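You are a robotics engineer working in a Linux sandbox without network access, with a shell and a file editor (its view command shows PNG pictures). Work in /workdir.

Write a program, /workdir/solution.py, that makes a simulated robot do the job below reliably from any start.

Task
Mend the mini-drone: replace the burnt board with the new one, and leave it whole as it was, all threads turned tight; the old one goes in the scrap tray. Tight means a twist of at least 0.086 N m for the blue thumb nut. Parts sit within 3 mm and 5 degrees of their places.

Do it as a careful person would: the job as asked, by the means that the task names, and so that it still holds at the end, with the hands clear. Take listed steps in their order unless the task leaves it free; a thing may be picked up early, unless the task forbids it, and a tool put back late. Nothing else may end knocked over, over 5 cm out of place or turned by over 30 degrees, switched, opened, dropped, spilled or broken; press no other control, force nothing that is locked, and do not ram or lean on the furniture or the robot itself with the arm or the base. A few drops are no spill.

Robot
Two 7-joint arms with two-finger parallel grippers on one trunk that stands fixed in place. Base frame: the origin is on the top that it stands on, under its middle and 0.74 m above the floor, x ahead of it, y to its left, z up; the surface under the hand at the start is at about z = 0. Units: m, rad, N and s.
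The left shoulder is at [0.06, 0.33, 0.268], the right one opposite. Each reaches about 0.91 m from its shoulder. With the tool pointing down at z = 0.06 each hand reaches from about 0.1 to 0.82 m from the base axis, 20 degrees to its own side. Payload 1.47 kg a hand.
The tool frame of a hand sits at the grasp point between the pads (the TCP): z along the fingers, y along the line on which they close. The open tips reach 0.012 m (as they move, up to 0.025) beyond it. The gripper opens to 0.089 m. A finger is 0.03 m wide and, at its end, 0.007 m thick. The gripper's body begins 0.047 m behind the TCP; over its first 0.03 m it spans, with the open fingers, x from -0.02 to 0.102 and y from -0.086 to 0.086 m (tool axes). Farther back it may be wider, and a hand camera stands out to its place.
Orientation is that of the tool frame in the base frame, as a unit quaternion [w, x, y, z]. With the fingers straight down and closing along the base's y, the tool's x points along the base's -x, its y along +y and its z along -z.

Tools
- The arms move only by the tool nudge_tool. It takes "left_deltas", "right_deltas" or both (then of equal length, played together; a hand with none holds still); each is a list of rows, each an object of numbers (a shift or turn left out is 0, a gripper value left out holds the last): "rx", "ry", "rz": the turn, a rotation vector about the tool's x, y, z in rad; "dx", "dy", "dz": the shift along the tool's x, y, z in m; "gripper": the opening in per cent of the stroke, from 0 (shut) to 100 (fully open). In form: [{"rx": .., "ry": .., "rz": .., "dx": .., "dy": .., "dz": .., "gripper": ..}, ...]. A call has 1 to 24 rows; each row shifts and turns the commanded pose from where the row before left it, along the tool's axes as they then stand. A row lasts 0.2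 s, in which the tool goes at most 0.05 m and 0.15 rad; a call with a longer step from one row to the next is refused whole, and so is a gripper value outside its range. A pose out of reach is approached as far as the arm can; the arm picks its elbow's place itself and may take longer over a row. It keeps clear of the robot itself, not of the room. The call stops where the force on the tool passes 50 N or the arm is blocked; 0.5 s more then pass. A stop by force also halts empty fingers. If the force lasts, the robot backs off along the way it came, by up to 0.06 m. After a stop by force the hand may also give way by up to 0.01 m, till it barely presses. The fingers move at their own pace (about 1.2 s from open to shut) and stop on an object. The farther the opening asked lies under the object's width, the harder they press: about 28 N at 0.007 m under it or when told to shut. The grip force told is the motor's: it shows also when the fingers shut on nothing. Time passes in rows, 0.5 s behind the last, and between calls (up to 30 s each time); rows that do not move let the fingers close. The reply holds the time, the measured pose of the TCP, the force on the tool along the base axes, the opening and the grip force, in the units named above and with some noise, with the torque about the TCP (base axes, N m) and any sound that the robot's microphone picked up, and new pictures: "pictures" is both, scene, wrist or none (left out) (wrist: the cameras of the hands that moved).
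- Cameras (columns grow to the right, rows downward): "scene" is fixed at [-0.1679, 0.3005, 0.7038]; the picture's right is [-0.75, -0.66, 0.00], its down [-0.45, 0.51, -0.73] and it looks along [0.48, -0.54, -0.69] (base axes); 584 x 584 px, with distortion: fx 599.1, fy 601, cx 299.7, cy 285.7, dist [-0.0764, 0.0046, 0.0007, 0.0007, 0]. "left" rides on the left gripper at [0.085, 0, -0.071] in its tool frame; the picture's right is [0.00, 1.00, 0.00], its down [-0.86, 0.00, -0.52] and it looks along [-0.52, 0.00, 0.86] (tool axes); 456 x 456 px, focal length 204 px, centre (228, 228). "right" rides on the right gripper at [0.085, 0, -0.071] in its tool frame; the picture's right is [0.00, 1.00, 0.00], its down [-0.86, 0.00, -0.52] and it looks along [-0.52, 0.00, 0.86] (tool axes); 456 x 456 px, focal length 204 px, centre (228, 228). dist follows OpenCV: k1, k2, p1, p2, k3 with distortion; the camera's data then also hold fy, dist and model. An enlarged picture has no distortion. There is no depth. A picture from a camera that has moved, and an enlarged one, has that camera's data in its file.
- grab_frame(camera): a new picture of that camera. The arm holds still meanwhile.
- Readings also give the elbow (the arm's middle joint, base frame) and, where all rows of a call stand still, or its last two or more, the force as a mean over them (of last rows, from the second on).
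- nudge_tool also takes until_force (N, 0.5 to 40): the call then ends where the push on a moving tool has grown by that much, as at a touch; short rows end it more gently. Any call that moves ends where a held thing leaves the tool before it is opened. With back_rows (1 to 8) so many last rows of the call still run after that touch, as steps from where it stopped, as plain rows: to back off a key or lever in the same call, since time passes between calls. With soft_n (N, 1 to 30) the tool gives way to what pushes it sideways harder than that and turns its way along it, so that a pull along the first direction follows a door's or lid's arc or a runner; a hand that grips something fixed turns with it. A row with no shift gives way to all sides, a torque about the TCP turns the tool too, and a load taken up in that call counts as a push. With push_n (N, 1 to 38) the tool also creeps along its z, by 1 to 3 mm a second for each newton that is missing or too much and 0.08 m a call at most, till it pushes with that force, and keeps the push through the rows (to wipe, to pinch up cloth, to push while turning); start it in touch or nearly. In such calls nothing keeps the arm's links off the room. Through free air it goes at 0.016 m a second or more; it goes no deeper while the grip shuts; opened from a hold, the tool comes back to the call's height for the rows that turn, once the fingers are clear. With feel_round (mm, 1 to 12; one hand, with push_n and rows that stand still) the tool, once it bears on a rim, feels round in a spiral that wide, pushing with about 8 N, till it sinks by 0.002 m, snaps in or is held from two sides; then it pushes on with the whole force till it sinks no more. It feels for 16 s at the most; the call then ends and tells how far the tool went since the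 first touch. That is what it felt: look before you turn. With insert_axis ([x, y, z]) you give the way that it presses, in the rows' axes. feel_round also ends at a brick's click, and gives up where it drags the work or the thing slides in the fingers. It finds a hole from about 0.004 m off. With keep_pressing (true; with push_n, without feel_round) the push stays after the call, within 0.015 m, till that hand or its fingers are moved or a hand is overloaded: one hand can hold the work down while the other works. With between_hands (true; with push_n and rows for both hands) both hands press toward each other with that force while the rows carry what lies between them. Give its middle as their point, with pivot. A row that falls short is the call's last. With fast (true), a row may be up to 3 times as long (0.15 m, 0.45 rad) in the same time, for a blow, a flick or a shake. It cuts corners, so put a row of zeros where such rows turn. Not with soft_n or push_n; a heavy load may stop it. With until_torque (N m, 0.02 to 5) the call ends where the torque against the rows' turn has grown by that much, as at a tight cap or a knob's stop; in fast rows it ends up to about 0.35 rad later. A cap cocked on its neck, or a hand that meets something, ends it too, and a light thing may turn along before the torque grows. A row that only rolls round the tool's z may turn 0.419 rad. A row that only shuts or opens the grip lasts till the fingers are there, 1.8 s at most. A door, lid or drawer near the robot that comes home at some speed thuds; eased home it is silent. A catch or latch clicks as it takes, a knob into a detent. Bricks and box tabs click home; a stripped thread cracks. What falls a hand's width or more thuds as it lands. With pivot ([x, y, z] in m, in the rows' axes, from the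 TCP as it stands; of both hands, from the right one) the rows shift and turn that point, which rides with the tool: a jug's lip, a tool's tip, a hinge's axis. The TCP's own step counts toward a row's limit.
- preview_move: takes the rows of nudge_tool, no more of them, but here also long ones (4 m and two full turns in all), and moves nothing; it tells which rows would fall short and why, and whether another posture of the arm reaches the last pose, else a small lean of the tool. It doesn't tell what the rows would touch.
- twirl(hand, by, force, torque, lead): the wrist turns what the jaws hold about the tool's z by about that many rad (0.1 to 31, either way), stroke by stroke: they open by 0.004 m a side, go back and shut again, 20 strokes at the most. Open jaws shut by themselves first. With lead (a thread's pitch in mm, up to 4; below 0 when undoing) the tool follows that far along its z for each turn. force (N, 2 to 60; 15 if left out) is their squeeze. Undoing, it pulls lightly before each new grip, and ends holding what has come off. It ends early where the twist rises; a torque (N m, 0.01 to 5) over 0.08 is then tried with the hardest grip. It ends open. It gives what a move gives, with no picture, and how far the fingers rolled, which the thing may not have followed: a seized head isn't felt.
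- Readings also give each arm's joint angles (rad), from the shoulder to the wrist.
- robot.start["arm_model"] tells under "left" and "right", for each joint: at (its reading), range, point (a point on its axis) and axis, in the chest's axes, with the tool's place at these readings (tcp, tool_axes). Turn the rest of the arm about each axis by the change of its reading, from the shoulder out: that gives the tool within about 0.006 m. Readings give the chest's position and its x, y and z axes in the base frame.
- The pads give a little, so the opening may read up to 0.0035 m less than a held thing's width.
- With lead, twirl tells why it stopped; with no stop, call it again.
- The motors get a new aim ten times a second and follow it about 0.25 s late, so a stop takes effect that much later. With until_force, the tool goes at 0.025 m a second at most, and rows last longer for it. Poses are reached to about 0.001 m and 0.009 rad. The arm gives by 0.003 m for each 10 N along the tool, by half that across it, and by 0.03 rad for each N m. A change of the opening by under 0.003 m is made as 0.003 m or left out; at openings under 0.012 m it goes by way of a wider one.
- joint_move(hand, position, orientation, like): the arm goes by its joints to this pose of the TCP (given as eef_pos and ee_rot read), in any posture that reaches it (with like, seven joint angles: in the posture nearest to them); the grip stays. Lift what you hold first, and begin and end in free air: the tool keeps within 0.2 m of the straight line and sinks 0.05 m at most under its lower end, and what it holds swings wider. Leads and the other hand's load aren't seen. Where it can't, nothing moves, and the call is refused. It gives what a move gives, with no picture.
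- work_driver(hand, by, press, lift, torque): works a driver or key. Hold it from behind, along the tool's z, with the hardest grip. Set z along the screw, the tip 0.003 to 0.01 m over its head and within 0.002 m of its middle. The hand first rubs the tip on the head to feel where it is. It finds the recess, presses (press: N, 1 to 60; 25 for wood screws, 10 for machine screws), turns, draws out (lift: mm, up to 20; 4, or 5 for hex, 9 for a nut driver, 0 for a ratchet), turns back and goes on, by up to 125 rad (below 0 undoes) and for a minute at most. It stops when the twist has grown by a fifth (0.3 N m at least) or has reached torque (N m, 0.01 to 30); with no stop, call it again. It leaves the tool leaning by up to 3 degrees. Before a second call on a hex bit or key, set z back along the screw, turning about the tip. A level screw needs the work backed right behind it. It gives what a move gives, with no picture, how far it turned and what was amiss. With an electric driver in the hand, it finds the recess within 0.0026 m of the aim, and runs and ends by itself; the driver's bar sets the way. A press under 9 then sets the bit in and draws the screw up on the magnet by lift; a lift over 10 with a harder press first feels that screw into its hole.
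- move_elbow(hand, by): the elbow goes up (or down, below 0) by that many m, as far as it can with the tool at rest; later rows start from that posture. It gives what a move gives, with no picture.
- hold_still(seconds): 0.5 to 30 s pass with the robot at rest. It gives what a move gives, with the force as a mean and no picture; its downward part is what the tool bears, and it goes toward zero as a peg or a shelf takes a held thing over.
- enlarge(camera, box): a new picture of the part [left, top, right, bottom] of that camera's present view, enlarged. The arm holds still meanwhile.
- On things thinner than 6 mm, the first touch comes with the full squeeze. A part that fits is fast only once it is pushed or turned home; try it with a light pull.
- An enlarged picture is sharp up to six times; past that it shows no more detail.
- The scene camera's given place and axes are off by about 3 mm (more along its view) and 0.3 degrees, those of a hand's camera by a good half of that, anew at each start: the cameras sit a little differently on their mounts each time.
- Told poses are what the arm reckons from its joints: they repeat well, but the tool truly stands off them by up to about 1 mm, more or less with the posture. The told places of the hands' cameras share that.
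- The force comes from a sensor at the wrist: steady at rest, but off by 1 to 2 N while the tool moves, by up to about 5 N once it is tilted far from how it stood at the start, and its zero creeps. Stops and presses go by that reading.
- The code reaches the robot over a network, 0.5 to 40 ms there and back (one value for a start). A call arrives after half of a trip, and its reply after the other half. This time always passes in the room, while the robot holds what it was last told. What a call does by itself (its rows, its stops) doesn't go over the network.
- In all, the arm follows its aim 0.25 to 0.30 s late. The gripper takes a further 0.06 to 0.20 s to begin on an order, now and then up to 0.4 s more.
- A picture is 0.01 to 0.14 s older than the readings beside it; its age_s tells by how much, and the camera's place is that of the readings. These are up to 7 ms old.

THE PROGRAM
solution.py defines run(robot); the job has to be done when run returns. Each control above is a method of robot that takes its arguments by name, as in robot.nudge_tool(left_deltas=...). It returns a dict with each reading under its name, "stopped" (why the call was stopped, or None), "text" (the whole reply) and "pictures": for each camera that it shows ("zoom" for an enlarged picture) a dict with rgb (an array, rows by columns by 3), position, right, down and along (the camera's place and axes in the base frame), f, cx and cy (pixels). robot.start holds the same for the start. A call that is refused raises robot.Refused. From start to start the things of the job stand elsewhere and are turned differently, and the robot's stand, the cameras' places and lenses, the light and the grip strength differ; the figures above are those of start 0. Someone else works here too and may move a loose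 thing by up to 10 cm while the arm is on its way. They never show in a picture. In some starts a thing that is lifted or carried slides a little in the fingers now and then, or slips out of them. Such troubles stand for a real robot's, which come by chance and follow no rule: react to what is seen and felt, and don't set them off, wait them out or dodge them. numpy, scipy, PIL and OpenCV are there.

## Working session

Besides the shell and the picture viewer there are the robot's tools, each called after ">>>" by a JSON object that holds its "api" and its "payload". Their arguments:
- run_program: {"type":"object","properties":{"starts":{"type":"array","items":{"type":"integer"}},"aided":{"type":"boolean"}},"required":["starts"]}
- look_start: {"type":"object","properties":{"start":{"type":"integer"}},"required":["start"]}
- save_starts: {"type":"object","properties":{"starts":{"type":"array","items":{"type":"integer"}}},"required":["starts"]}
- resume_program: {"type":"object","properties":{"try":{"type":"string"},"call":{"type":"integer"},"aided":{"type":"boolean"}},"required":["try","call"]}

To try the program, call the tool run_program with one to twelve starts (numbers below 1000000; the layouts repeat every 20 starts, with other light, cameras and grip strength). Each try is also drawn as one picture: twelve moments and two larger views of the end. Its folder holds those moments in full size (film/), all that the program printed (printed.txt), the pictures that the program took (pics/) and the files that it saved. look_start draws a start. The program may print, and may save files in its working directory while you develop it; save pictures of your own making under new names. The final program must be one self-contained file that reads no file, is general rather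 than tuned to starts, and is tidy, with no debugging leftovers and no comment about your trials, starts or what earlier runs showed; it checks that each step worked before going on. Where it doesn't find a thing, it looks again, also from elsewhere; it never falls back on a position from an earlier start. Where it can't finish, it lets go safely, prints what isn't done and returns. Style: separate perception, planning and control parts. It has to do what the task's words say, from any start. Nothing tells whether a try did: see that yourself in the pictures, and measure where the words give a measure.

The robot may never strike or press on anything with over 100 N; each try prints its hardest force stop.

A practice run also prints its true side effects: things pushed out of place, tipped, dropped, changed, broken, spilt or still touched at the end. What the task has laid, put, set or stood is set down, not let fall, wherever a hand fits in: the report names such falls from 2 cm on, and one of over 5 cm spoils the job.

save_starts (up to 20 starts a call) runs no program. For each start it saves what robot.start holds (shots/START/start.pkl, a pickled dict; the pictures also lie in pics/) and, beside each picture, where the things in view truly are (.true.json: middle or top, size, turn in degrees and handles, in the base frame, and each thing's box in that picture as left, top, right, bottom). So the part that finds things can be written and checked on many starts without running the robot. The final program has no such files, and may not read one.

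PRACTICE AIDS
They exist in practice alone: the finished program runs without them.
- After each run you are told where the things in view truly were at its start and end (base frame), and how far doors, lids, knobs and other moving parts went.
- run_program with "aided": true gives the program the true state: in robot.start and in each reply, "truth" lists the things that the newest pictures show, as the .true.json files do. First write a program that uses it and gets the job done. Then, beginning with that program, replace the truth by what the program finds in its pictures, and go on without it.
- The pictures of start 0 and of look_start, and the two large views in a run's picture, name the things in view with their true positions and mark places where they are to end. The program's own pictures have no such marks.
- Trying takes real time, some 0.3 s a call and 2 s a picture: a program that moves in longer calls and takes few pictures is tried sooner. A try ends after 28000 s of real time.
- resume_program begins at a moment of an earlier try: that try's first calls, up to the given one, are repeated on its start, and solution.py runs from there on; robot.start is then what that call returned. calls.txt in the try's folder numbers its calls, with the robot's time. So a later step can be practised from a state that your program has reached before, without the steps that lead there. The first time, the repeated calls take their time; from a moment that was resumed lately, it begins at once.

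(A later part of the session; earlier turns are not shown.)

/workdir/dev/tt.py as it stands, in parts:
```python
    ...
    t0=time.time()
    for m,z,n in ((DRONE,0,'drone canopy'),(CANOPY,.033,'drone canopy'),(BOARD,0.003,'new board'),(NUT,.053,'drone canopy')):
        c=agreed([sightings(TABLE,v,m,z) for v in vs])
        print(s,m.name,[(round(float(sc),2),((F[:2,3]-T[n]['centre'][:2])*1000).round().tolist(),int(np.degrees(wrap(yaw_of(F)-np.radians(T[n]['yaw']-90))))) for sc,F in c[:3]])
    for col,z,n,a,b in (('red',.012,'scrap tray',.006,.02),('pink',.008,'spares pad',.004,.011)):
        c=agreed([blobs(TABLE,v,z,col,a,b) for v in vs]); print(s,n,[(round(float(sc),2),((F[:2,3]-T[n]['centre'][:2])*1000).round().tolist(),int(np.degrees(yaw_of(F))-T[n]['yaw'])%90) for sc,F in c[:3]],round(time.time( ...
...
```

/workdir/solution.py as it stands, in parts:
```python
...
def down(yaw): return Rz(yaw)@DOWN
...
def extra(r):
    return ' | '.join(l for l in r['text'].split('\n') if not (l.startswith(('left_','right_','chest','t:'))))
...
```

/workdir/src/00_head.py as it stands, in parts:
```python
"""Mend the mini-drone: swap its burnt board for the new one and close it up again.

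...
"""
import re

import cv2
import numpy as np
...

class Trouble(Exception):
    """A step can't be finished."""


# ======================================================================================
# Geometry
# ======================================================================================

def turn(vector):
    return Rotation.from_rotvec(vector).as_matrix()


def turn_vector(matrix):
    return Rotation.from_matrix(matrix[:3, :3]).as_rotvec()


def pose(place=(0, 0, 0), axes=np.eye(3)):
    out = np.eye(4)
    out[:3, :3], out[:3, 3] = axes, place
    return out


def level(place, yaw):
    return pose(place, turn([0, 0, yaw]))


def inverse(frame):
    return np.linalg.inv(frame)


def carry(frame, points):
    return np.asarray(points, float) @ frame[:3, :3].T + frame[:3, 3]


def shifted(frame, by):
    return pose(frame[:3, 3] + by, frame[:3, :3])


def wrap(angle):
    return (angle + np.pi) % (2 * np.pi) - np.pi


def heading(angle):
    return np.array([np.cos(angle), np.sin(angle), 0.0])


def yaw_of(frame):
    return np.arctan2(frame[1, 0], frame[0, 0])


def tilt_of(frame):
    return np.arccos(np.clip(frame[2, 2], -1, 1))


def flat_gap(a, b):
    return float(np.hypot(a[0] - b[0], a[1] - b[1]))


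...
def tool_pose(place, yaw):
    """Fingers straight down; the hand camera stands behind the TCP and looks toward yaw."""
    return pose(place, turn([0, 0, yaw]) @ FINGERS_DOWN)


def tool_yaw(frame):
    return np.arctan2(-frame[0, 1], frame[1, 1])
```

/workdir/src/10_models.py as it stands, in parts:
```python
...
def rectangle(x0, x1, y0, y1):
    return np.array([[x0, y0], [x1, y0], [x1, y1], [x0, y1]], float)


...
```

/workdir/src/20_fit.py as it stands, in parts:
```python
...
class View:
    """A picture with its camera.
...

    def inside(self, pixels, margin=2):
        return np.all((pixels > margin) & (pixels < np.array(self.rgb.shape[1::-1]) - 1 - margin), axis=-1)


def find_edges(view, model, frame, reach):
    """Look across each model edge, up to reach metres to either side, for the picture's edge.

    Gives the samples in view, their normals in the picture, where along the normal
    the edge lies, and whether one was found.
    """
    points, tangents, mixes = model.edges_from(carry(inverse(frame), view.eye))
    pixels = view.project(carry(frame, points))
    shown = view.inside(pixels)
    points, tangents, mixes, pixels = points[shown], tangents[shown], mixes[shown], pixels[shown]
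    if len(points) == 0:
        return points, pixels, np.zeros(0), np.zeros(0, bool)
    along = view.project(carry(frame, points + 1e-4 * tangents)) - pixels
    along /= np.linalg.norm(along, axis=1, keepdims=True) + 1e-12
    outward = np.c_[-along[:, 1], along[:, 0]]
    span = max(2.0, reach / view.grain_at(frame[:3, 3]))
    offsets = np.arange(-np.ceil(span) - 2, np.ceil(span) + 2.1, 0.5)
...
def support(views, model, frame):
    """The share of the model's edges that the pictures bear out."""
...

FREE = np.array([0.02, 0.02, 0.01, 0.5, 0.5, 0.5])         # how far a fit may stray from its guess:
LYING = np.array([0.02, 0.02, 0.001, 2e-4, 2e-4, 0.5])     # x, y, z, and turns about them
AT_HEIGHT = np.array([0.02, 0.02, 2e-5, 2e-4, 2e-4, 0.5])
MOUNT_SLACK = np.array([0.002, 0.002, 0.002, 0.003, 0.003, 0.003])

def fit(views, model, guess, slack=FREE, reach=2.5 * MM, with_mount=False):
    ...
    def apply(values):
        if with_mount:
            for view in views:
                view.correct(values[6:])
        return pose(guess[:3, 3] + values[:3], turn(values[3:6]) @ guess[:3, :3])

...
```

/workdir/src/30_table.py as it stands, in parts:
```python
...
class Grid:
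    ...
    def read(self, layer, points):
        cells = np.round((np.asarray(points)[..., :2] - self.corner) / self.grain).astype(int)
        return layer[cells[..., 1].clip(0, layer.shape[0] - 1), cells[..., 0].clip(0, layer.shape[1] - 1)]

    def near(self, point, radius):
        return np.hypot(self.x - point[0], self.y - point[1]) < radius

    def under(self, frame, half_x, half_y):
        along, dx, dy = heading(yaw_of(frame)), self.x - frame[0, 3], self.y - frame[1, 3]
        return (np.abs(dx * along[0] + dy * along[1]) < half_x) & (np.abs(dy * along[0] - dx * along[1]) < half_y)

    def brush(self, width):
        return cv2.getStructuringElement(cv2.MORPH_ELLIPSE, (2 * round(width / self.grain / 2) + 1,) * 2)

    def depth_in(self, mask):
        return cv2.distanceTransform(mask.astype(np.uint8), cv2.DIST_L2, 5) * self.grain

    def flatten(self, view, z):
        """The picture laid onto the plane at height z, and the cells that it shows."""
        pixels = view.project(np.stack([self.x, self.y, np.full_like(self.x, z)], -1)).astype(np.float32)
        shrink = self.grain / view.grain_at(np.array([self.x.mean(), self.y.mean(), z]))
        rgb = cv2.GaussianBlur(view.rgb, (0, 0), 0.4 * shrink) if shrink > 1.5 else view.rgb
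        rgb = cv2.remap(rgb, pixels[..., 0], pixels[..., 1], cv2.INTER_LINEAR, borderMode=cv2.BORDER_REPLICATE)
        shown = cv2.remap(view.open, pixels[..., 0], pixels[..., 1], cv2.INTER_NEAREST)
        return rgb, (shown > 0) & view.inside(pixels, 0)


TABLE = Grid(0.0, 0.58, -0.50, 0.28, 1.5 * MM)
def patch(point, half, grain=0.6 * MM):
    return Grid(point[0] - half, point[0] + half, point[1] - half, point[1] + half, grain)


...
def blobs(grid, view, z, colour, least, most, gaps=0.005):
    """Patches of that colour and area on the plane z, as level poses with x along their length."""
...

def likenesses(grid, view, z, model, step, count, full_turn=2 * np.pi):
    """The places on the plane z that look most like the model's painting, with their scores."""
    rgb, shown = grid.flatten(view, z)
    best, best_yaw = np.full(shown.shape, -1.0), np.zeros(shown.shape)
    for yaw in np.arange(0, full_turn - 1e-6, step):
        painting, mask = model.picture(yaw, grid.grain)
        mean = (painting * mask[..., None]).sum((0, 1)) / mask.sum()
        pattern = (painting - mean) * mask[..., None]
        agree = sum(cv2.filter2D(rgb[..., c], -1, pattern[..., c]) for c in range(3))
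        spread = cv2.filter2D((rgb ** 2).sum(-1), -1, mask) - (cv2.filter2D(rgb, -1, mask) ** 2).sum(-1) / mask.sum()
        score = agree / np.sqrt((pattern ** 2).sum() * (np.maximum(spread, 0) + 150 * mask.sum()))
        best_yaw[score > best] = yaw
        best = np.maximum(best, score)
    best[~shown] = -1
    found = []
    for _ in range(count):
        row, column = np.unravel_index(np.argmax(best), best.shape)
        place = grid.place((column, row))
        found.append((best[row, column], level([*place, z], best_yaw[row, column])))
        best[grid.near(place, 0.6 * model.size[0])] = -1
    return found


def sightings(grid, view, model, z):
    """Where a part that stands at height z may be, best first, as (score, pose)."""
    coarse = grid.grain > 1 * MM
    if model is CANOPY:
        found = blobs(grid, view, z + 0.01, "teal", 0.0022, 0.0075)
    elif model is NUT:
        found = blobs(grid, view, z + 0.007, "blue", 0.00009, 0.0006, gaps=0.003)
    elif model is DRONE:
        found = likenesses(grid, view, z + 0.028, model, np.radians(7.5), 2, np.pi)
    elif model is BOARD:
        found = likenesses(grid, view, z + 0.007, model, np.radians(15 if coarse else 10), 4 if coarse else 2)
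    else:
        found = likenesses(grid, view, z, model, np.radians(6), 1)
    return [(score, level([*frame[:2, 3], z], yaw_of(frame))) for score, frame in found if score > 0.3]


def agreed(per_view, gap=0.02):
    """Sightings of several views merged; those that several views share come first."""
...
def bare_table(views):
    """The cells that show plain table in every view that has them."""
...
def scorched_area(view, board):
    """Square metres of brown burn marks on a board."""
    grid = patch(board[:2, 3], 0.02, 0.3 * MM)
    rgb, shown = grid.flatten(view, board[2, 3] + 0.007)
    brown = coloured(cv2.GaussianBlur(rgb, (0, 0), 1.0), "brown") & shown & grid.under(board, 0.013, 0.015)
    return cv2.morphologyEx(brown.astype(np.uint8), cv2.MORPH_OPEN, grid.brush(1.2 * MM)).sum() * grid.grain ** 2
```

```bash
cd /workdir; python - <<'E'
import re
s=open('src/00_head.py').read()
s=s.replace('''import re

import cv2''','''import itertools
import re

import cv2''')
s=s.replace('''class Trouble(Exception):
    """A step can't be finished."""
''','''class Trouble(Exception):
    """The job can't be finished."""


class Setback(Trouble):
    """A step went wrong, and may be tried again."""
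''')
s=s.replace('''def wrap(angle):''','''def raised(frame, by):
    return shifted(frame, [0, 0, by])


def box(x_range, y_range, z_range):
    return np.array(list(itertools.product(x_range, y_range, z_range)))


def wrap(angle):''')
open('src/00_head.py','w').write(s)

s=open('src/20_fit.py').read()
s=s.replace('''    def inside(self, pixels, margin=2):
        return np.all((pixels > margin) & (pixels < np.array(self.rgb.shape[1::-1]) - 1 - margin), axis=-1)
''','''    def shows(self, pixels):
        last = np.array(self.rgb.shape[1::-1]) - 1
        cells = np.round(pixels).clip(0, last).astype(int)
        return np.all((pixels > 1) & (pixels < last - 1), axis=-1) & (self.open[cells[..., 1], cells[..., 0]] > 0)
''')
s=s.replace("shown = view.inside(pixels)","shown = view.shows(pixels)")
s=s.replace('''        return pose(guess[:3, 3] + values[:3], turn(values[3:6]) @ guess[:3, :3])''','''        return guess @ pose(values[:3], turn(values[3:6]))''')
s=s.replace('''FREE = np.array([0.02, 0.02, 0.01, 0.5, 0.5, 0.5])         # how far a fit may stray from its guess:
LYING = np.array([0.02, 0.02, 0.001, 2e-4, 2e-4, 0.5])     # x, y, z, and turns about them
AT_HEIGHT = np.array([0.02, 0.02, 2e-5, 2e-4, 2e-4, 0.5])
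''','''# How far a fit may stray from its guess: along the part's x, y and z, and turning about them.
FREE = np.array([0.02, 0.02, 0.01, 0.5, 0.5, 0.5])
LYING = np.array([0.02, 0.02, 0.003, 2e-4, 2e-4, 0.5])
AT_HEIGHT = np.array([0.02, 0.02, 2e-5, 2e-4, 2e-4, 0.5])
IN_JAWS = np.array([0.005, 0.0003, 0.005, 0.002, 0.2, 0.004])
''')
open('src/20_fit.py','w').write(s)

s=open('src/30_table.py').read()
s=s.replace('''        shown = cv2.remap(view.open, pixels[..., 0], pixels[..., 1], cv2.INTER_NEAREST)
        return rgb, (shown > 0) & view.inside(pixels, 0)
''','''        return rgb, view.shows(pixels)
''')
s=s.replace('''def likenesses(grid, view, z, model, step, count, full_turn=2 * np.pi):''','''def likenesses(grid, view, z, model, where, step, count, full_turn=2 * np.pi):''')
s=s.replace("    best[~shown] = -1\n","    best[~(shown & where)] = -1\n")
s=s.replace('''def sightings(grid, view, model, z):''','''def sightings(grid, view, model, z, where=True):''')
s=s.replace("model, np.radians(7.5)","model, where, np.radians(7.5)").replace("model, np.radians(15 if","model, where, np.radians(15 if").replace("model, np.radians(6)","model, where, np.radians(6)")
s=s.replace('''    return [(score, level([*frame[:2, 3], z], yaw_of(frame))) for score, frame in found if score > 0.3]
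''','''    where = np.broadcast_to(where, grid.x.shape)
    return [(score, level([*frame[:2, 3], z], yaw_of(frame))) for score, frame in found
            if score > 0.3 and grid.read(where, frame[:2, 3])]
''')
open('src/30_table.py','w').write(s)
E
cat > src/40_plan.py <<'E'

# ======================================================================================
# Planning
# ======================================================================================

MAST = np.array([0.0, 0.0])
LEFT_SHOULDER = np.array([0.06, 0.33])
RIGHT_SHOULDER = np.array([0.06, -0.33])
CRUISE = 0.135            # height of the TCP at which hand and load pass over the work
STROKE = 0.089
FINGER_HALF_WIDTH, FINGER_THICKNESS = 0.015, 0.007
HAND_UNDERSIDE = np.vstack([box(np.linspace(-0.02, 0.035, 3), np.linspace(-0.086, 0.086, 7), [-0.047]),
                            box(np.linspace(0.055, 0.102, 3), np.linspace(-0.03, 0.03, 3), [-0.047])])


def tip_reach(opening):
    """How far the fingertips reach beyond the TCP."""
    return np.interp(opening, [0, 0.016, 0.034, 0.045, 0.06, 0.089], [0.0243, 0.0251, 0.0246, 0.0235, 0.0209, 0.0123])


def easy_yaw(place):
    """The yaw of the tool at which the wrist's last joint stands in the middle of its range."""
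    return np.pi + np.arctan2(place[1] - LEFT_SHOULDER[1], place[0] - LEFT_SHOULDER[0])


def wrist_angle(frame):
    return wrap(tool_yaw(frame) - easy_yaw(frame[:3, 3]))


def rows_along(poses, stride=0.03, swing=0.145):
    """The rows that take the tool through the poses without winding the wrist past its ends."""
    rows = []
    for start, end in zip(poses, poses[1:]):
        yaws = [easy_yaw(frame[:3, 3]) + wrist_angle(frame) for frame in (start, end)]
        leans = [turn([0, 0, -yaw]) @ frame[:3, :3] for yaw, frame in zip(yaws, (start, end))]
        lean, way = turn_vector(leans[0].T @ leans[1]), end[:3, 3] - start[:3, 3]
        count = int(max(np.linalg.norm(way) / stride, (abs(yaws[1] - yaws[0]) + np.linalg.norm(lean)) / swing)) + 1
        steps = [pose(start[:3, 3] + s * way, turn([0, 0, np.interp(s, [0, 1], yaws)]) @ leans[0] @ turn(s * lean))
                 for s in np.linspace(0, 1, count + 1)]
        for step in (inverse(a) @ b for a, b in zip(steps, steps[1:])):
            rows.append(dict(zip(("dx", "dy", "dz", "rx", "ry", "rz"), map(float, (*step[:3, 3], *turn_vector(step))))))
    return rows


def route(start, goal):
    """Poses from start to goal: up, across where the hand is free to turn, and down."""
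    def way_out(frame):
        above = raised(frame, max(0.0, CRUISE - frame[2, 3]))
        clear = above.copy()
        for column in (MAST, RIGHT_SHOULDER):
            clear[:2, 3] = column + (clear[:2, 3] - column) * max(1.0, 0.19 / flat_gap(clear[:2, 3], column))
        return [frame, above, clear]

    turning = np.linalg.norm(turn_vector(inverse(start) @ goal))
    if flat_gap(start[:2, 3], goal[:2, 3]) < 0.07 and turning < 0.35:
        top = max(start[2, 3], goal[2, 3])
        poses = [start, raised(start, top - start[2, 3]), raised(goal, top - goal[2, 3]), goal]
    else:
        poses = way_out(start) + way_out(goal)[::-1]
    return [a for a, b in zip(poses, poses[1:]) if not np.allclose(a, b, atol=1e-3)][:] + [goal]


class Layout:
    """What a survey shows of the table: the tray, the pad, bare cells, and how high the rest may stand."""

    def __init__(self, views, drone):
        self.bare = bare_table(views)
        trays = agreed([blobs(TABLE, view, 0.012, "red", 0.006, 0.02) for view in views])
        pads = agreed([blobs(TABLE, view, PAD_HEIGHT, "pink", 0.004, 0.011) for view in views])
        self.tray = trays[0][1] if trays else None
        self.pad = pads[0][1] if pads else None
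        self.heights = np.zeros(TABLE.x.shape)
        known = TABLE.under(drone, 0.115, 0.115)
        for corner in carry(drone, box((-0.048, 0.048), (-0.048, 0.048), [0])):
            self.heights[TABLE.near(corner, 0.05)] = PLATE_Z + 0.003
        for frame, half, height in ((self.pad, 0.045, PAD_HEIGHT), (self.tray, 0.053, 0.022)):
            if frame is not None:
                known |= TABLE.under(frame, half + 0.012, half + 0.012)
                self.heights[TABLE.under(frame, half, half)] = height
        bulky = cv2.morphologyEx((~self.bare & ~known).astype(np.uint8), cv2.MORPH_OPEN, TABLE.brush(0.065)) > 0
        self.depth = TABLE.depth_in(bulky)
        self.heights[bulky] = np.minimum(0.06 + 1.3 * self.depth[bulky], 0.27)
        self.clearance, self.elbow_room = TABLE.depth_in(self.bare), TABLE.depth_in(~bulky)

    def crowding(self, frame):
        """How deep, in metres, the hand's body may dip into what stands around."""
        points = carry(frame, HAND_UNDERSIDE)
        return float(np.maximum(TABLE.read(self.heights, points) + 0.01 - points[:, 2], 0).mean())

    def spot_for(self, radius, near, taken):
        """The handiest bare place for a part of that radius, away from the (place, radius) pairs in taken."""
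        room = np.minimum.reduce([self.clearance] + [np.hypot(TABLE.x - place[0], TABLE.y - place[1]) - size
                                                     for place, size in taken])
        worth = (np.minimum(room, radius + 0.03) + 0.3 * np.minimum(self.elbow_room, 0.1)
                 - 0.1 * np.hypot(TABLE.x - near[0], TABLE.y - near[1]))
        usable = (room > radius + 0.005) & (TABLE.x > 0.1) & (TABLE.y > -0.4) & TABLE.near(LEFT_SHOULDER, 0.74)
        usable &= ~TABLE.near(MAST, 0.18) & ~TABLE.near(RIGHT_SHOULDER, 0.22) & ~TABLE.near(LEFT_SHOULDER, 0.3)
        if not usable.any():
            raise Trouble("there is no free place on the table")
        row, column = np.unravel_index(np.argmax(np.where(usable, worth, -1)), worth.shape)
        return np.array([*TABLE.place((column, row)), 0.0])


def awkwardness(frame, layout):
    """A cost for a pose of the tool: crowding, a wrist near its ends, the camera turned to a column."""
    camera = carry(frame, [0.1, 0, -0.06])
    columns = sum(max(0.0, 0.13 - flat_gap(camera, column)) for column in (MAST, RIGHT_SHOULDER))
    wrist = abs(wrist_angle(frame))
    return 150 * layout.crowding(frame) + 10 * columns + 0.05 * wrist + 20 * max(0.0, wrist - 2.9)


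def plain_grasp(part, frame, quarter=0):
    """The tool square over the part, its fingertips a little above the part's underside."""
    return frame @ tool_pose([0, 0, part.tip_height + tip_reach(part.width)], quarter * np.pi / 2)


def bite(part, tool, frame):
    """How much of the part's two sides the fingers would hold."""
    half, top = part.model.size[1] / 2, part.model.size[2]
    rim = carry(inverse(tool) @ frame, box(np.linspace(-half, half, 9), np.linspace(-half, half, 9), [top]))
    sides = [rim[(sign * rim[:, 1] > 0.6 * half) & (np.abs(rim[:, 0]) < FINGER_HALF_WIDTH)] for sign in (1, -1)]
    return min(np.clip(tip_reach(part.width) - side[:, 2], 0, top).mean() if len(side) else 0.0 for side in sides)


def grasps(part, layout):
    """Tool poses that take a loose part, best first. The fingers keep off the table and the pad."""
    frame, tip = part.pose, tip_reach(part.width)
    upright = level(frame[:3, 3], yaw_of(frame))
    tilt = turn_vector(frame[:3, :3] @ upright[:3, :3].T)
    sides = np.outer([1, -1], [part.width / 2, part.opening / 2 + FINGER_THICKNESS]).ravel()
    tips = box(np.linspace(-FINGER_HALF_WIDTH, FINGER_HALF_WIDTH, 5), sides, [tip])
    options = []
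    for quarter, follow, pitch in itertools.product(part.quarters, (1, 0.5, 0) if tilt_of(frame) else (1,),
                                                    (0, 0.3, -0.3, 0.5, -0.5)):
        axes = turn(follow * tilt) @ plain_grasp(part, upright, quarter)[:3, :3] @ turn([0, pitch, 0])
        tool = pose(carry(frame, [0, 0, part.tip_height]) - tip * axes[:, 2], axes)
        points = carry(tool, tips)
        ground = np.minimum(TABLE.read(layout.heights, points), frame[2, 3] + 0.04)
        tool = tool @ pose([0, 0, -max(0.0, (ground + 0.0015 - points[:, 2]).max()) / -axes[2, 2]])
        cost = 0.8 * (part.model is BOARD and quarter % 2) + 2 * abs(pitch) + 0.3 * (1 - follow)
        options.append((cost + 600 * max(0.0, 0.0055 - bite(part, tool, frame)) + awkwardness(tool, layout), tool))
    return [tool for _, tool in sorted(options, key=lambda option: option[0])]


def held_as(part, tool):
    """The part's pose in the tool frame once the jaws have centred and squared it."""
    grip = inverse(tool) @ part.pose
    axis = grip[:3, np.argmax(np.abs(grip[1, :2]))]
    if part.model is NUT:
        axis = np.cross(grip[:3, 2], np.cross([0, 1, 0], grip[:3, 2]))
        side = axis / np.linalg.norm(axis)
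        grip[:3, :2] = np.c_[np.cross(side, grip[:3, 2]), side]
        axis = side
    middle = carry(grip, [0, 0, part.model.size[2] / 2]) * [1, 0, 1]
    axes = turn(np.cross(axis, [0, np.sign(axis[1]), 0])) @ grip[:3, :3]
    return pose(middle - axes[:, 2] * part.model.size[2] / 2, axes)

E
cat > src/50_control.py <<'E'

# ======================================================================================
# Control
# ======================================================================================

GIVE = 0.0003             # metres that the arm yields along the tool for each newton
ROLL_ROW = 0.41           # the longest row that only rolls


def quaternion(frame):
    x, y, z, w = map(float, Rotation.from_matrix(frame[:3, :3]).as_quat())
    return [w, x, y, z]


def jaws(opening):
    return {"gripper": float(np.clip(100 * opening / STROKE, 0, 100))}


def rolls(angle, most=ROLL_ROW):
    count = int(abs(angle) / most) + 1
    return [{"rz": float(angle / count)}] * count


def stow_right_arm(robot):
    """Lean the right arm back and point it upward and ahead, clear of the left arm's ways."""
    for place, axes, joints in (([0.298, -0.33, 0.87], turn([0, 1.8, 0]) @ turn([0, 0, np.pi]), [0, -0.7, 0, 1.3, 0, 1.2, 0]),
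                                ([0.36, -0.36, 0.58], tool_pose([0, 0, 0], -0.5)[:3, :3], [0, -0.2, 0, 1.2, 0, 2.2, -2.7])):
        try:
            robot.joint_move(hand="right", position=place, orientation=quaternion(pose(place, axes)), like=joints)
            return
        except robot.Refused:
            continue
    raise Trouble("the right arm can't be moved out of the way")


class Hand:
    """The left arm, its gripper and its camera."""

    def __init__(self, robot):
        self.robot = robot
        self.mount = np.zeros(6)
        self.load = None                    # the part that it holds,
        self.grip = None                    # and that part's pose in the tool frame
        self.note(robot.hold_still(seconds=0.5))
        self.lens = View(robot.grab_frame(camera="left")["pictures"]["left"])
        self.lens_place = inverse(self.pose) @ self.lens.told

    def note(self, reply):
        w, x, y, z = reply["left_ee_rot"]
        self.pose = pose(reply["left_eef_pos"], Rotation.from_quat([x, y, z, w]).as_matrix())
        self.width = reply["left_grip_width"]
        self.force = np.array(reply.get("left_mean force", reply["left_ft_force"]), float)
        self.twist = float(np.dot(reply["left_ft_torque"], self.pose[:3, 2]))
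        return reply

    def play(self, rows, **options):
        """Run the rows; gives why they were stopped, if they were."""
        for first in range(0, len(rows), 24):
            stopped = self.note(self.robot.nudge_tool(left_deltas=rows[first:first + 24], **options))["stopped"]
            if self.load and self.width < 0.5 * self.load.width:
                name, self.load = self.load.name, None
                raise Setback(f"the {name} slipped out of the fingers")
            if stopped:
                return stopped
        return None

    def rest(self):
        self.note(self.robot.hold_still(seconds=0.5))

    def rows_in_reach(self, rows):
        """How many of the rows the arm can follow."""
        short = re.search(r"fall short: rows? (\d+)", self.robot.preview_move(left_deltas=rows)["text"])
        return int(short.group(1)) - 1 if short else len(rows)

    def can_reach(self, *poses):
        rows = rows_along(route(self.pose, poses[0]) + list(poses[1:]), stride=0.2, swing=0.7)
        return len(rows) <= 24 and self.rows_in_reach(rows) == len(rows)

    def go(self, goal, exact=False):
        """Move through free air."""
        for attempt in range(3):
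            poses = [self.pose, goal] if attempt else route(self.pose, goal)
            stopped = self.play(rows_along(poses, stride=0.025 if self.load else 0.035) + [{}])
            miss = np.linalg.norm(self.pose[:3, 3] - goal[:3, 3])
            if stopped or miss > 0.01:
                raise Setback(f"the arm didn't get through: {stopped or 'out of reach'}")
            if not exact or miss < 0.00025:
                return

    def shift(self, by, stride=0.02):
        self.play(rows_along([self.pose, shifted(self.pose, by)], stride) + [{}])

    def feel(self, by, force=3.0):
        """Move slowly by that much, or till something is touched; tells which."""
        return self.play(rows_along([self.pose, shifted(self.pose, by)], stride=0.0015), until_force=force) is not None

    def open(self, opening):
        self.load = None
        if abs(self.width - opening) > 0.002:
            self.play([jaws(opening)])

    def shut_on(self, part):
        """Close the fingers; tells whether they hold something of the part's width."""
        self.play([jaws(0)])
        return -0.004 < self.width - part.width < 0.0025

    def roll_room(self):
        """How far the tool can roll about its z from here, backward and forward."""
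        return [sign * 0.24 * max(0, self.rows_in_reach([{"rz": sign * 0.24}] * 24) - 1) for sign in (-1, 1)]

    def hidden(self):
        """Boxes around the fingers and the load, which the camera can't see through."""
        inner, tip = self.width / 2, tip_reach(self.width)
        boxes = [box((-0.016, 0.016), (side * inner, side * (inner + spread)), heights)
                 for side in (1, -1) for spread, heights in ((0.012, (-0.02, tip)), (0.045, (-0.05, -0.01)))]
        boxes.append(box((-0.02, 0.035), (-0.09, 0.09), (-0.07, -0.045)))
        if self.load:
            x, y, z = self.load.model.size + 0.002
            boxes.append(carry(self.grip, box((-x / 2, x / 2), (-y / 2, y / 2), (0, z))))
        return [carry(self.pose, corners) for corners in boxes]

    def look_around(self):
        return View(self.robot.grab_frame(camera="left")["pictures"]["left"], self.mount, self.hidden())

    def look_at(self, point, field, masked=True):
        """An enlarged picture that shows about field metres around the point."""
        local = carry(inverse(self.pose @ self.lens_place), point)
        side = self.lens.rgb.shape[0]
        size = int(np.clip(self.lens.focal[0] * field / local[2], side / 6, side))
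        left, top = np.clip(self.lens.centre + self.lens.focal * local[:2] / local[2] - size / 2, 0, side - size).astype(int).tolist()
        picture = self.robot.enlarge(camera="left", box=[left, top, left + size, top + size])["pictures"]["zoom"]
        return View(picture, self.mount, self.hidden() if masked else ())

E
cat > build.sh <<'E'
#!/bin/sh
# ./build.sh [dev/extra.py ...] : src/*.py (+ extras) -> solution.py
cd /workdir && cat src/*.py "$@" > solution.py && python -m py_compile solution.py && wc -l solution.py
E
chmod +x build.sh; grep -n "mean force" -r runs/00[345]_start0/printed.txt | head -3; grep -n "torque" runs/00[345]_start0/printed.txt | cut -c1-260 | head -20
```

```text
runs/003_start0/printed.txt:14:eef_pos=[0.2353, -0.1055, 0.082] ee_rot=[0.003, 1.0, 0.03, 0.001] ft_force=[0.0, 0.2, -0.1] mean force=[0.05, 0.15, -0.31] ft_torque=[-0.03, 0.0, 0.0] grip_width=0.0248 grasp_force=0.0 joint angles=[1.168, 0.216, 0.021, 2.234, -0.007, 0.686, 1.253] t=54.7 stop=None fingers rolled: -3.002 | strokes: 2
runs/003_start0/printed.txt:16:eef_pos=[0.2339, -0.1063, 0.0851] ee_rot=[0.005, 0.687, 0.727, 0.005] ft_force=[0.1, 0.0, 0.0] mean force=[0.03, -0.01, -0.36] ft_torque=[0.0, 0.01, -0.01] grip_width=0.0248 grasp_force=0.1 joint angles=[1.098, 0.211, 0.099, 2.231, -0.056, 0.695, 2.864] t=118.0 stop=None fingers rolled: -14.137 | strokes: 6
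runs/004_start0/printed.txt:1:eef_pos=[0.2336, -0.1059, 0.0875] ee_rot=[0.001, 0.747, 0.665, 0.004] ft_force=[0.0, -0.1, 0.1] mean force=[0.08, -0.13, -0.11] ft_torque=[0.03, -0.01, 0.0] grip_width=0.0248 grasp_force=0.0 joint angles=[1.0, 0.211, 0.197, 2.225, -0.073, 0.71, 2.705] t=181.4 stop=None fingers rolled: -12.392 | strokes: 5
runs/003_start0/printed.txt:1:eef_pos=[0.3397, 0.0602, 0.1497] ee_rot=[0.001, 0.0, 1.0, 0.001] ft_force=[0.0, 0.1, 0.0] ft_torque=[-0.01, 0.0, 0.0] grip_width=0.0887 grasp_force=0.0 joint angles=[0.74, -0.161, 0.028, 2.456, 0.003, 0.846, -2.375] t=1.7 stop=Non
runs/003_start0/printed.txt:14:eef_pos=[0.2353, -0.1055, 0.082] ee_rot=[0.003, 1.0, 0.03, 0.001] ft_force=[0.0, 0.2, -0.1] mean force=[0.05, 0.15, -0.31] ft_torque=[-0.03, 0.0, 0.0] grip_width=0.0248 grasp_force=0.0 joint angles=[1.168, 0.216, 0.021, 2.234, -0
runs/003_start0/printed.txt:16:eef_pos=[0.2339, -0.1063, 0.0851] ee_rot=[0.005, 0.687, 0.727, 0.005] ft_force=[0.1, 0.0, 0.0] mean force=[0.03, -0.01, -0.36] ft_torque=[0.0, 0.01, -0.01] grip_width=0.0248 grasp_force=0.1 joint angles=[1.098, 0.211, 0.099, 2.23
runs/004_start0/printed.txt:1:eef_pos=[0.2336, -0.1059, 0.0875] ee_rot=[0.001, 0.747, 0.665, 0.004] ft_force=[0.0, -0.1, 0.1] mean force=[0.08, -0.13, -0.11] ft_torque=[0.03, -0.01, 0.0] grip_width=0.0248 grasp_force=0.0 joint angles=[1.0, 0.211, 0.197, 2.225,
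runs/004_start0/printed.txt:3:eef_pos=[0.233, -0.1064, 0.0946] ee_rot=[0.001, 0.746, 0.666, 0.001] ft_force=[0.0, -0.1, -0.1] ft_torque=[0.02, 0.01, 0.0] grip_width=0.016 grasp_force=27.7 joint angles=[0.979, 0.197, 0.218, 2.222, -0.068, 0.728, 2.704] t=226.8 
runs/005_start0/printed.txt:1:eef_pos=[0.2349, -0.1066, 0.1601] ee_rot=[0.0, 0.826, -0.564, 0.0] ft_force=[0.2, 0.1, 0.2] ft_torque=[-0.01, 0.03, 0.0] grip_width=0.0887 grasp_force=0.1 joint angles=[1.007, 0.084, 0.185, 2.149, -0.019, 0.911, 0.005] t=3.5 stop=
runs/005_start0/printed.txt:27:eef_pos=[0.1755, -0.1232, 0.16] ee_rot=[0.0, 0.825, -0.565, 0.0] ft_force=[0.0, -0.1, 0.2] ft_torque=[0.02, 0.0, -0.01] grip_width=0.0296 grasp_force=0.0 joint angles=[1.272, 0.073, 0.049, 2.159, -0.003, 0.909, 0.124] t=145.4 sto
```

```bash
cd /workdir; python - <<'E'
s=open('src/40_plan.py').read()
old=s[s.index('def awkwardness'):s.index('def plain_grasp')]
new='''def awkwardness(frame, layout):
    """A cost for a pose of the tool: crowding, nearness to the robot's columns, a wrist near its ends."""
    body = carry(frame, HAND_UNDERSIDE)[:, :2]
    columns = sum(max(0.0, 0.1 - np.linalg.norm(body - column, axis=1).min()) for column in (MAST, RIGHT_SHOULDER))
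    wrist = abs(wrist_angle(frame))
    return 150 * layout.crowding(frame) + 25 * columns + 0.05 * wrist + 20 * max(0.0, wrist - 2.9)


def by_cost(options):
    return [option for _, option in sorted(options, key=lambda item: item[0])]


def lookouts(point, yaw, layout):
    """Pairs of tool poses whose camera looks down on the point from two sides, best first."""
    options = []
    for swing, (cost, leads) in itertools.product(np.arange(-3, 5) * np.pi / 4,
                                                  ((0, (0.06, 0)), (0.6, (0, -0.055)), (1.2, (-0.05, -0.1)))):
        pair = [tool_pose(point + lead * heading(yaw + swing) + [0, 0, 0.11], yaw + swing) for lead in leads]
        options.append((cost + 0.15 * abs(swing) + max(awkwardness(frame, layout) for frame in pair), pair))
    return by_cost(options)


def set_down_poses(spot, grip, yaw, layout):
    """Tool poses that stand the held part on the spot, best first."""
    options = []
    for swing in np.arange(-5, 7) * np.pi / 6:
        tool = level(spot, 0) @ inverse(grip)
        tool = level(spot, yaw + swing - tool_yaw(tool)) @ inverse(grip)
        options.append((0.1 * abs(swing) + awkwardness(tool, layout), tool))
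    return by_cost(options)


def tray_poses(tray, grip, layout):
    """Tool poses that lay the held board on the tray's floor, the fingers clear of its rim."""
    options = []
    for quarter, along, across, pitch in itertools.product(range(4), (0, 0.02, -0.02), (0, 0.01, -0.01), (0, 0.25, -0.25)):
        square = level([*tray[:2, 3], TRAY_FLOOR], yaw_of(tray) + quarter * np.pi / 2)
        tool = square @ pose([along, across, 0.017 * abs(pitch)], turn([0, pitch, 0])) @ inverse(grip)
        options.append((10 * abs(along) + 30 * abs(across) + 3 * abs(pitch) + awkwardness(tool, layout), tool))
    return by_cost(options)


'''
s=s.replace(old,new)
s=s.replace("    return [tool for _, tool in sorted(options, key=lambda option: option[0])]\n","    return by_cost(options)\n")
s=s.replace("if not np.allclose(a, b, atol=1e-3)][:] + [goal]","if not np.allclose(a, b, atol=1e-3)] + [goal]")
s=s.replace('''    return [a for a, b in zip(poses, poses[1:]) if not np.allclose(a, b, atol=1e-3)] + [goal]''','''    return [start] + [a for a, b in zip(poses[1:], poses) if not np.allclose(a, b, atol=1e-3) and a is not goal] + [goal]''')
open('src/40_plan.py','w').write(s)

s=open('src/30_table.py').read()
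s+='''
def recognise(views, part, guess, slack):
    """The part's pose in close pictures of the place where it was guessed to be, or None."""
    model = part.model
    seen = sightings(patch(guess[:2, 3], 0.035 + 0.6 * model.size[0]), views[0], model, guess[2, 3])
    for _, start in sorted(seen, key=lambda item: flat_gap(item[1][:2, 3], guess[:2, 3]) - 0.1 * item[0]):
        if model is NUT or model is CANOPY and np.cos(yaw_of(start) - yaw_of(guess)) < 0:
            start = level(start[:3, 3], yaw_of(guess) if model is NUT else yaw_of(start) + np.pi)
        frame, share = fit(views[:1], model, start, AT_HEIGHT)
        if slack is not AT_HEIGHT:
            frame, share = fit_in_depth(views, model, frame, slack)
        if share > 0.55 and (part.burnt is None or part.burnt == (scorched_area(views[0], frame) > 2e-5)):
            return frame
    return None


def fit_in_depth(views, model, start, slack):
    """Fit a part whose height and tilt are open, from starts along the first camera's line of sight."""
    sight = views[0].eye - start[:3, 3]
    tilts = [(0, 0)] + [(0.3 * x, 0.3 * y) for x, y in rectangle(-0.7, 0.7, -0.7, 0.7) if slack is FREE and model is BOARD]
    best = start, 0.0
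    for (about_x, about_y), rise in itertools.product(tilts, (0, 0.006, -0.006)):
        guess = shifted(start, sight * rise / sight[2]) @ pose(axes=turn([about_x, about_y, 0]))
        best = max(best, fit(views, model, guess, slack), key=lambda item: item[1])
        if best[1] > 0.78:
            break
    frame, share = best
    return (frame, share) if tilt_of(frame) > 0.05 else (level(frame[:3, 3], yaw_of(frame)), share)

'''
open('src/30_table.py','w').write(s)
E
cat > src/60_job.py <<'E'

# ======================================================================================
# The job
# ======================================================================================

HALF_TURN = level([0, 0, 0], np.pi)
SURVEYS = ((([0.30, -0.05, 0.33], 0.5 * np.pi), ([0.33, -0.08, 0.33], np.pi)),
           (([0.20, 0.05, 0.24], 0.75 * np.pi), ([0.40, 0.05, 0.30], 0.5 * np.pi), ([0.34, -0.25, 0.28], 1.25 * np.pi)))


class Part:
    """A part of the drone: how it is held, where it belongs and where it was last seen."""

    def __init__(self, name, model, tip_height=0.0, gap=0.0, entry=0.0, seat=(0, 0, 0), burnt=None, mounted=True):
        self.name, self.model, self.burnt, self.mounted = name, model, burnt, mounted
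        self.width = model.size[1]
        self.opening = self.width + gap
        self.tip_height = tip_height        # of the fingertips over its underside
        self.entry = entry                  # height over its seat at which it meets its pins or studs
        self.seat = level(seat, 0)          # in the frame of the drone's plate
        self.quarters = {NUT: np.arange(8) / 2, CANOPY: (0, 2)}.get(model, range(4))
        self.pose = None


class Bench:
    """Keeps track of the things on the table, by looking at them with the hand camera."""

    def __init__(self, hand):
        self.hand = hand
        self.drone, self.layout = None, None
        self.nuts = [Part(f"{name} nut", NUT, 0.0024, 0.010, 0.008, seat=(x, 0, 0.02))
                     for name, x in (("first", STUD_X), ("second", -STUD_X))]
        self.canopy = Part("canopy", CANOPY, 0.006, 0.013, STUD_HEIGHT)
        self.old_board = Part("burnt board", BOARD, 0.0018, 0.012, burnt=True)
        self.new_board = Part("new board", BOARD, 0.0018, 0.012, 0.014, burnt=False, mounted=False)
        self.plate = Part("drone", BARE_PLATE)
        self.parts = [self.canopy, self.old_board, self.new_board, self.plate, *self.nuts]

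    def loose_parts(self, but=None):
        return [part for part in self.parts
                if not part.mounted and part.pose is not None and part is not but and part is not self.hand.load]

    def survey(self, stations=SURVEYS[0]):
        """Wide pictures from above: they renew the layout and the drone's rough place."""
        views = []
        if not self.hand.load:
            self.hand.open(STROKE)
        for place, yaw in stations:
            self.hand.go(tool_pose(place, yaw))
            views.append(self.hand.look_around())
        where = ~TABLE.near(MAST, 0.12) & ~TABLE.near(RIGHT_SHOULDER, 0.13)
        if self.drone is not None:
            where &= TABLE.near(self.drone[:2, 3], 0.15)
        found = agreed([sightings(TABLE, view, DRONE, 0.0, where) for view in views])
        if not found:
            raise Setback("the drone isn't in view")
        self.put_drone(found[0][1])
        if stations is SURVEYS[0] or self.layout is None:
            self.layout = Layout(views, self.drone)
        return views

    def put_drone(self, frame):
        """Note the drone's place. Its frame keeps pointing the way it did."""
        yaw = yaw_of(frame)
        if np.cos(yaw - (np.pi if self.drone is None else yaw_of(self.drone))) < 0:
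            yaw += np.pi
        self.drone = level([*frame[:2, 3], PLATE_Z], yaw)
        for part in self.parts:
            if part.mounted:
                part.pose = self.drone @ part.seat

    def guesses(self, part):
        """Places to look for a part: where it was last seen, then what surveys show."""
        if part.pose is not None:
            yield part.pose
        for stations in SURVEYS:
            views = self.survey(stations)
            if part.mounted:
                yield part.pose
            else:
                yield from self.candidates(views, part)

    def candidates(self, views, part):
        where = (self.layout.depth < 0.02) & ~TABLE.near(MAST, 0.05)
        for other in self.loose_parts(but=part) + [nut for nut in self.nuts if nut.mounted]:
            if other.model is part.model:
                where &= ~TABLE.near(other.pose[:2, 3], 0.015)
        found = agreed([sightings(TABLE, view, part.model, 0.002, where) for view in views])
        return [frame for _, frame in found[:3]]

    def look_down(self, point, field, yaw=None):
        """Close pictures from above: from two places, or with a load in the hand from one."""
        pairs = lookouts(point, tool_yaw(self.hand.pose) if yaw is None else yaw, self.layout)
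        for pair in pairs[:12]:
            stops = pair[:1] if self.hand.load else pair
            if self.hand.can_reach(*stops):
                views = []
                for stop in stops:
                    self.hand.go(stop)
                    views.append(self.hand.look_at(point, field))
                return views
        return []

    def find(self, part, yaw=None):
        """Measure a part's pose, searching for it if it has gone. Gives the pictures."""
        for guess in self.guesses(part):
            views = self.look_down(carry(guess, [0, 0, 0.008]), 0.115 if part.mounted else part.model.size[0] + 0.05, yaw)
            slack = AT_HEIGHT if part.mounted else LYING if part.model is NUT else FREE
            frame = recognise(views, part, guess, slack) if views else None
            if frame is not None:
                part.pose = frame
                return views
        raise Setback(f"the {part.name} isn't in view")

    def find_drone(self, yaw=None):
        """Measure the drone's pose by the uppermost part on its plate. Gives the pictures."""
        top = next(part for part in self.parts if part.mounted)
        views = self.find(top, yaw)
        frame = top.pose
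        if top.model is BOARD:
            plate, share = fit(views, PLATE, frame, AT_HEIGHT)
            frame = plate if share > 0.5 else frame
        if top is not self.canopy and top is not self.new_board:
            top.seat = self.new_board.seat = np.eye(4) if np.cos(yaw_of(frame) - yaw_of(self.drone)) > 0 else HALF_TURN
        self.put_drone(frame)
        return views

    def find_tray(self):
        for stations in (None, *SURVEYS[:1] * 2):
            if stations:
                self.survey(stations)
            tray = self.layout.tray
            for view in self.look_down(tray[:3, 3] + [0, 0, 0.03], 0.17) if tray is not None else ():
                found = blobs(patch(tray[:2, 3], 0.1, 1 * MM), view, 0.02, "red", 0.0085, 0.0135)
                if found:
                    return found[0][1]
        raise Setback("the scrap tray isn't in view")

    def calibrate(self):
        """Correct the hand camera's mount from pictures of the canopy all round."""
        hand, canopy = self.hand, self.canopy
        views = self.find_drone()
        middle = carry(canopy.pose, [0, 0, 0.02])
        for swing in (0.5, 0, -0.5):
            stop = tool_pose(middle + [0, 0, 0.075], easy_yaw(middle) + swing * np.pi)
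            hand.go(stop)
            views.append(hand.look_at(middle, 0.11))
        frame, _ = fit(views, CANOPY, canopy.pose, AT_HEIGHT, with_mount=True)
        if min(support([view], CANOPY, frame) for view in views) < 0.6:
            raise Setback("the pictures of the canopy don't agree")
        hand.mount = views[0].mount
        self.put_drone(frame)

    def check_grip(self):
        """Measure how the load sits in the fingers."""
        hand = self.hand
        guess = hand.pose @ hand.grip
        view = hand.look_at(carry(guess, [0, 0, 0.006]), hand.load.model.size[0] + 0.03, masked=False)
        frame, share = fit([view], hand.load.model, guess, IN_JAWS)
        if share > 0.45:
            hand.grip = inverse(hand.pose) @ frame
        return share > 0.45


class Repair:
    """The steps of the job."""

    def __init__(self, robot):
        self.hand = Hand(robot)
        self.bench = Bench(self.hand)

    def steps(self):
        bench = self.bench
        return ([("look over the table", self.look_over)]
                + [(f"take off the {nut.name}", self.take_off, nut) for nut in bench.nuts]
                + [("take off the canopy", self.take_off, bench.canopy),
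                   ("scrap the burnt board", self.scrap, bench.old_board),
                   ("fit the new board", self.put_on, bench.new_board),
                   ("put the canopy back", self.put_on, bench.canopy)]
                + [step for nut in bench.nuts[::-1] for step in ((f"put the {nut.name} back", self.put_on, nut),
                                                                 (f"tighten the {nut.name}", self.tighten, nut))])

    def look_over(self):
        self.bench.survey()
        self.bench.calibrate()

    # ---- taking and laying down

    def first_in_reach(self, poses, what):
        for tool in poses[:15]:
            if self.hand.can_reach(tool @ pose([0, 0, -0.055]), tool):
                return tool
        raise Setback(f"the {what} is out of reach")

    def close_in(self, part):
        """Bring the open fingers around a part."""
        hand, bench = self.hand, self.bench
        if part.mounted:
            views = bench.find_drone()
            if part.model is NUT:
                part.pose = fit_in_depth(views, NUT, part.pose, LYING)[0]
            options = [plain_grasp(part, part.pose, quarter) for quarter in (part.quarters if part.model is NUT else (0, 2))]
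            options = by_cost([(awkwardness(tool, bench.layout), tool) for tool in options])
        else:
            bench.find(part)
            options = grasps(part, bench.layout)
        tool = self.first_in_reach(options, part.name)
        hand.open(part.opening)
        hand.go(tool @ pose([0, 0, -0.055]))
        view = hand.look_at(carry(part.pose, [0, 0, 0.006]), part.model.size[0] + 0.03)
        frame, share = fit([view], part.model, part.pose, AT_HEIGHT * [1, 1, 1, 1, 1, 1e-3 if part.model is NUT else 1])
        if share < 0.5:
            raise Setback(f"the {part.name} isn't where it was")
        tool, part.pose = frame @ inverse(part.pose) @ tool, frame
        hand.go(tool @ pose([0, 0, -0.004 - part.model.size[2] + part.tip_height]), exact=True)
        if hand.feel(tool[:3, 3] - hand.pose[:3, 3]):
            if hand.pose[2, 3] - tool[2, 3] > 0.003:
                raise Setback(f"the fingers met something by the {part.name}")
            hand.shift([0, 0, 0.001])

    def pick(self, part):
        hand = self.hand
        self.close_in(part)
        if part.model is NUT and part.mounted:
            self.unscrew(part)
        elif not hand.shut_on(part):
            raise Setback(f"the fingers missed the {part.name}")
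        hand.load, hand.grip = part, held_as(part, hand.pose)
        was_mounted, part.mounted = part.mounted, False
        if was_mounted:
            hand.shift([0, 0, part.entry + 0.005], stride=0.006)
        else:
            hand.shift(-0.04 * hand.pose[:3, 2], stride=0.012)

    def lower(self, tool, above, force=3.0):
        """Lower the load onto its place from that height; gives how far above the place it stopped."""
        hand = self.hand
        hand.go(raised(tool, above), exact=True)
        hand.feel([0, 0, -above - 0.004], force)
        return hand.pose[2, 3] - tool[2, 3]

    def let_go(self):
        hand, part = self.hand, self.hand.load
        part.pose = hand.pose @ hand.grip
        hand.open(part.opening)
        hand.shift(-0.04 * hand.pose[:3, 2])

    def lay_aside(self, part):
        hand, bench = self.hand, self.bench
        radius = np.linalg.norm(part.model.size[:2]) / 2 + 0.012
        taken = [(other.pose[:2, 3], np.linalg.norm(other.model.size[:2]) / 2 + 0.01) for other in bench.loose_parts()]
        taken.append((bench.drone[:2, 3], 0.125))
        for _ in range(4):
            spot = bench.layout.spot_for(radius, bench.drone[:2, 3], taken)
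            tool = self.first_in_reach(set_down_poses(spot, hand.grip, tool_yaw(hand.pose), bench.layout), "free place")
            hand.go(raised(tool, 0.04))
            bench.check_grip()
            tool = level(spot, yaw_of(tool @ hand.grip)) @ inverse(hand.grip)
            if self.lower(tool, 0.012) < 0.004:
                self.let_go()
                part.pose = level([*part.pose[:2, 3], 0], yaw_of(part.pose))
                return
            taken.append((spot, 0.03))
        raise Setback(f"there is no room for the {part.name}")

    def take_off(self, part):
        if part.mounted:
            self.pick(part)
        if self.hand.load:
            self.lay_aside(part)

    def scrap(self, part):
        hand, bench = self.hand, self.bench
        if not hand.load:
            self.pick(part)
        tray = bench.find_tray()
        bench.check_grip()
        tool = self.first_in_reach(tray_poses(tray, hand.grip, bench.layout), "scrap tray")
        if self.lower(tool, 0.025) > 0.008:
            raise Setback("the burnt board met the tray's rim")
        self.let_go()

    # ---- putting together

    def put_on(self, part):
        hand, bench = self.hand, self.bench
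        for _ in range(3):
            if not hand.load:
                self.pick(part)
            if bench.check_grip() and hand.grip[2, 2] < -0.99 and abs(hand.grip[1, 1]) > 0.99:
                break
            self.lay_aside(part)
        else:
            raise Setback(f"the {part.name} sits badly in the fingers")

        def seat():
            frame = bench.drone @ part.seat
            if part.model is NUT:
                frame = level(frame[:3, 3], easy_yaw(frame[:3, 3]) - tool_yaw(inverse(hand.grip)))
            return frame @ inverse(hand.grip)

        bench.find_drone(tool_yaw(seat()))
        hand.go(raised(seat(), part.entry + 0.012))
        if not bench.check_grip():
            raise Setback(f"the {part.name} has shifted in the fingers")
        height = self.lower(seat(), part.entry + 0.003)
        if height > (0.006 if part.model is NUT else 0.002):
            hand.shift([0, 0, part.entry + 0.01])
            raise Setback(f"the {part.name} stopped {height / MM:.1f} mm above its seat")
        self.let_go()
        part.mounted = True

    # ---- threads

    def unscrew(self, nut):
        hand = self.hand
        back, forth = hand.roll_room()
        span, turned = min(forth - back, 5.6), 0.0
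        hand.play(rolls(forth))
        while True:
            hand.play([jaws(0), {"dz": 10 * GIVE}] + rolls(-span))
            turned += span
            ease = [{"dz": -10 * GIVE - span * THREAD_LEAD}]
            if turned > 42:
                hand.play(ease)
                return
            hand.play(ease + [jaws(nut.opening)] + rolls(span))

    def tighten(self, nut):
        pass

    def withdraw(self):
        hand = self.hand
        hand.shift([0, 0, max(0.0, CRUISE - hand.pose[2, 3])])


def run(robot):
    stow_right_arm(robot)
    repair = Repair(robot)
    steps = repair.steps()
    for done, (name, action, *parts) in enumerate(steps):
        for attempt in range(5):
            try:
                action(*parts)
                print("done:", name)
                break
            except Setback as setback:
                print(f"{name}: {setback}")
                repair.withdraw()
        else:
            print("not done:", ", ".join(step[0] for step in steps[done:]))
            return
E
cat > dev/wrap.py <<'E'

# ---- dev logging
import time as _time, pickle as _pickle
_LOG=open('log.txt','w',buffering=1); _N=[0]; _TRUTH={}
np.set_printoptions(precision=4,suppress=True,linewidth=200)
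def log(*a): print(*a,file=_LOG)
def _p(F): return f"[{F[0,3]*1e3:.1f} {F[1,3]*1e3:.1f} {F[2,3]*1e3:.1f}] y{np.degrees(yaw_of(F)):.1f} t{np.degrees(tilt_of(F)):.1f}"
class _Proxy:
    def __init__(s,r): s.r=r; s.start=r.start; s.Refused=r.Refused
    def __getattr__(s,name):
        f=getattr(s.r,name)
        def call(**kw):
            rep=f(**kw); _N[0]+=1
            rows=kw.get('left_deltas',[]); o={k:v for k,v in kw.items() if k!='left_deltas'}
            if name=='preview_move':
                m=re.search(r'fall short.*',rep['text']); log(_N[0],'preview',len(rows),m.group(0)[:150] if m else 'ok'); return rep
            g=[round(r['gripper']) for r in rows if 'gripper' in r]
            ex=' | '.join(l for l in rep['text'].split('\n') if not l.startswith(('left_','right_','chest','t:','left joints','truth','picture')))[:260]
            if 'left_eef_pos' in rep:
                log(_N[0],name[:5],len(rows),g or '',o or '',f"t={rep['t']}",rep['left_eef_pos'],'q7',rep['left_joint angles'][6],'w',rep['left_grip_width'],'F',rep.get('left_mean force',rep['left_ft_force']),'T',rep['left_ft_torque'],ex)
            else: log(_N[0],name,o)
            for t in rep.get('truth') or []:
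                if 'centre' in t and t['name'] in ('ducted frame','drone canopy','new board','burnt board','blue thumb nut') and rep.get('pictures'): log('      truth',t['name'],t['centre'],t['yaw'],t['tilt'],t['foot_top_z'])
            return rep
        return call
def _trace(owner,name,show):
    f=getattr(owner,name)
    def g(*a,**k):
        r=f(*a,**k); log('   ',name,show(a,r)); return r
    setattr(owner,name,g)
_fit=fit
def fit(views,model,guess,slack=FREE,reach=2.5*MM,with_mount=False):
    F,q=_fit(views,model,guess,slack,reach,with_mount)
    log('    fit',model.name,len(views),'from',_p(guess),'to',_p(F),round(float(q),2),views[0].mount*1e3 if with_mount else ''); return F,q
_trace(Bench,'check_grip',lambda a,r:(r,a[0].hand.grip[:3,3]*1e3,np.degrees(np.arcsin(a[0].hand.grip[0,2])).round(1)))
_trace(Bench,'survey',lambda a,r:(_p(a[0].drone),a[0].layout.tray is not None and _p(a[0].layout.tray),a[0].layout.pad is not None and _p(a[0].layout.pad)))
_trace(Bench,'candidates',lambda a,r:[_p(f) for f in r])
_trace(Bench,'find_tray',lambda a,r:_p(r))
_trace(Repair,'lower',lambda a,r:round(r*1e3,2))
_trace(Hand,'roll_room',lambda a,r:r)
_held=held_as
def held_as(part,tool):
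    g=_held(part,tool); log('    held_as',g[:3,3]*1e3,np.degrees(np.arcsin(g[0,2])).round(1)); return g
_print=print
def print(*a,**k):
    _print(*a,**k)
    if 'file' not in k: _print('#####',*a,file=_LOG)
_run=run
def run(robot):
    t=_time.time()
    _run(_Proxy(robot)); print('calls',_N[0],'wall',round(_time.time()-t))
E
./build.sh dev/wrap.py
```

```text
1319 solution.py
```

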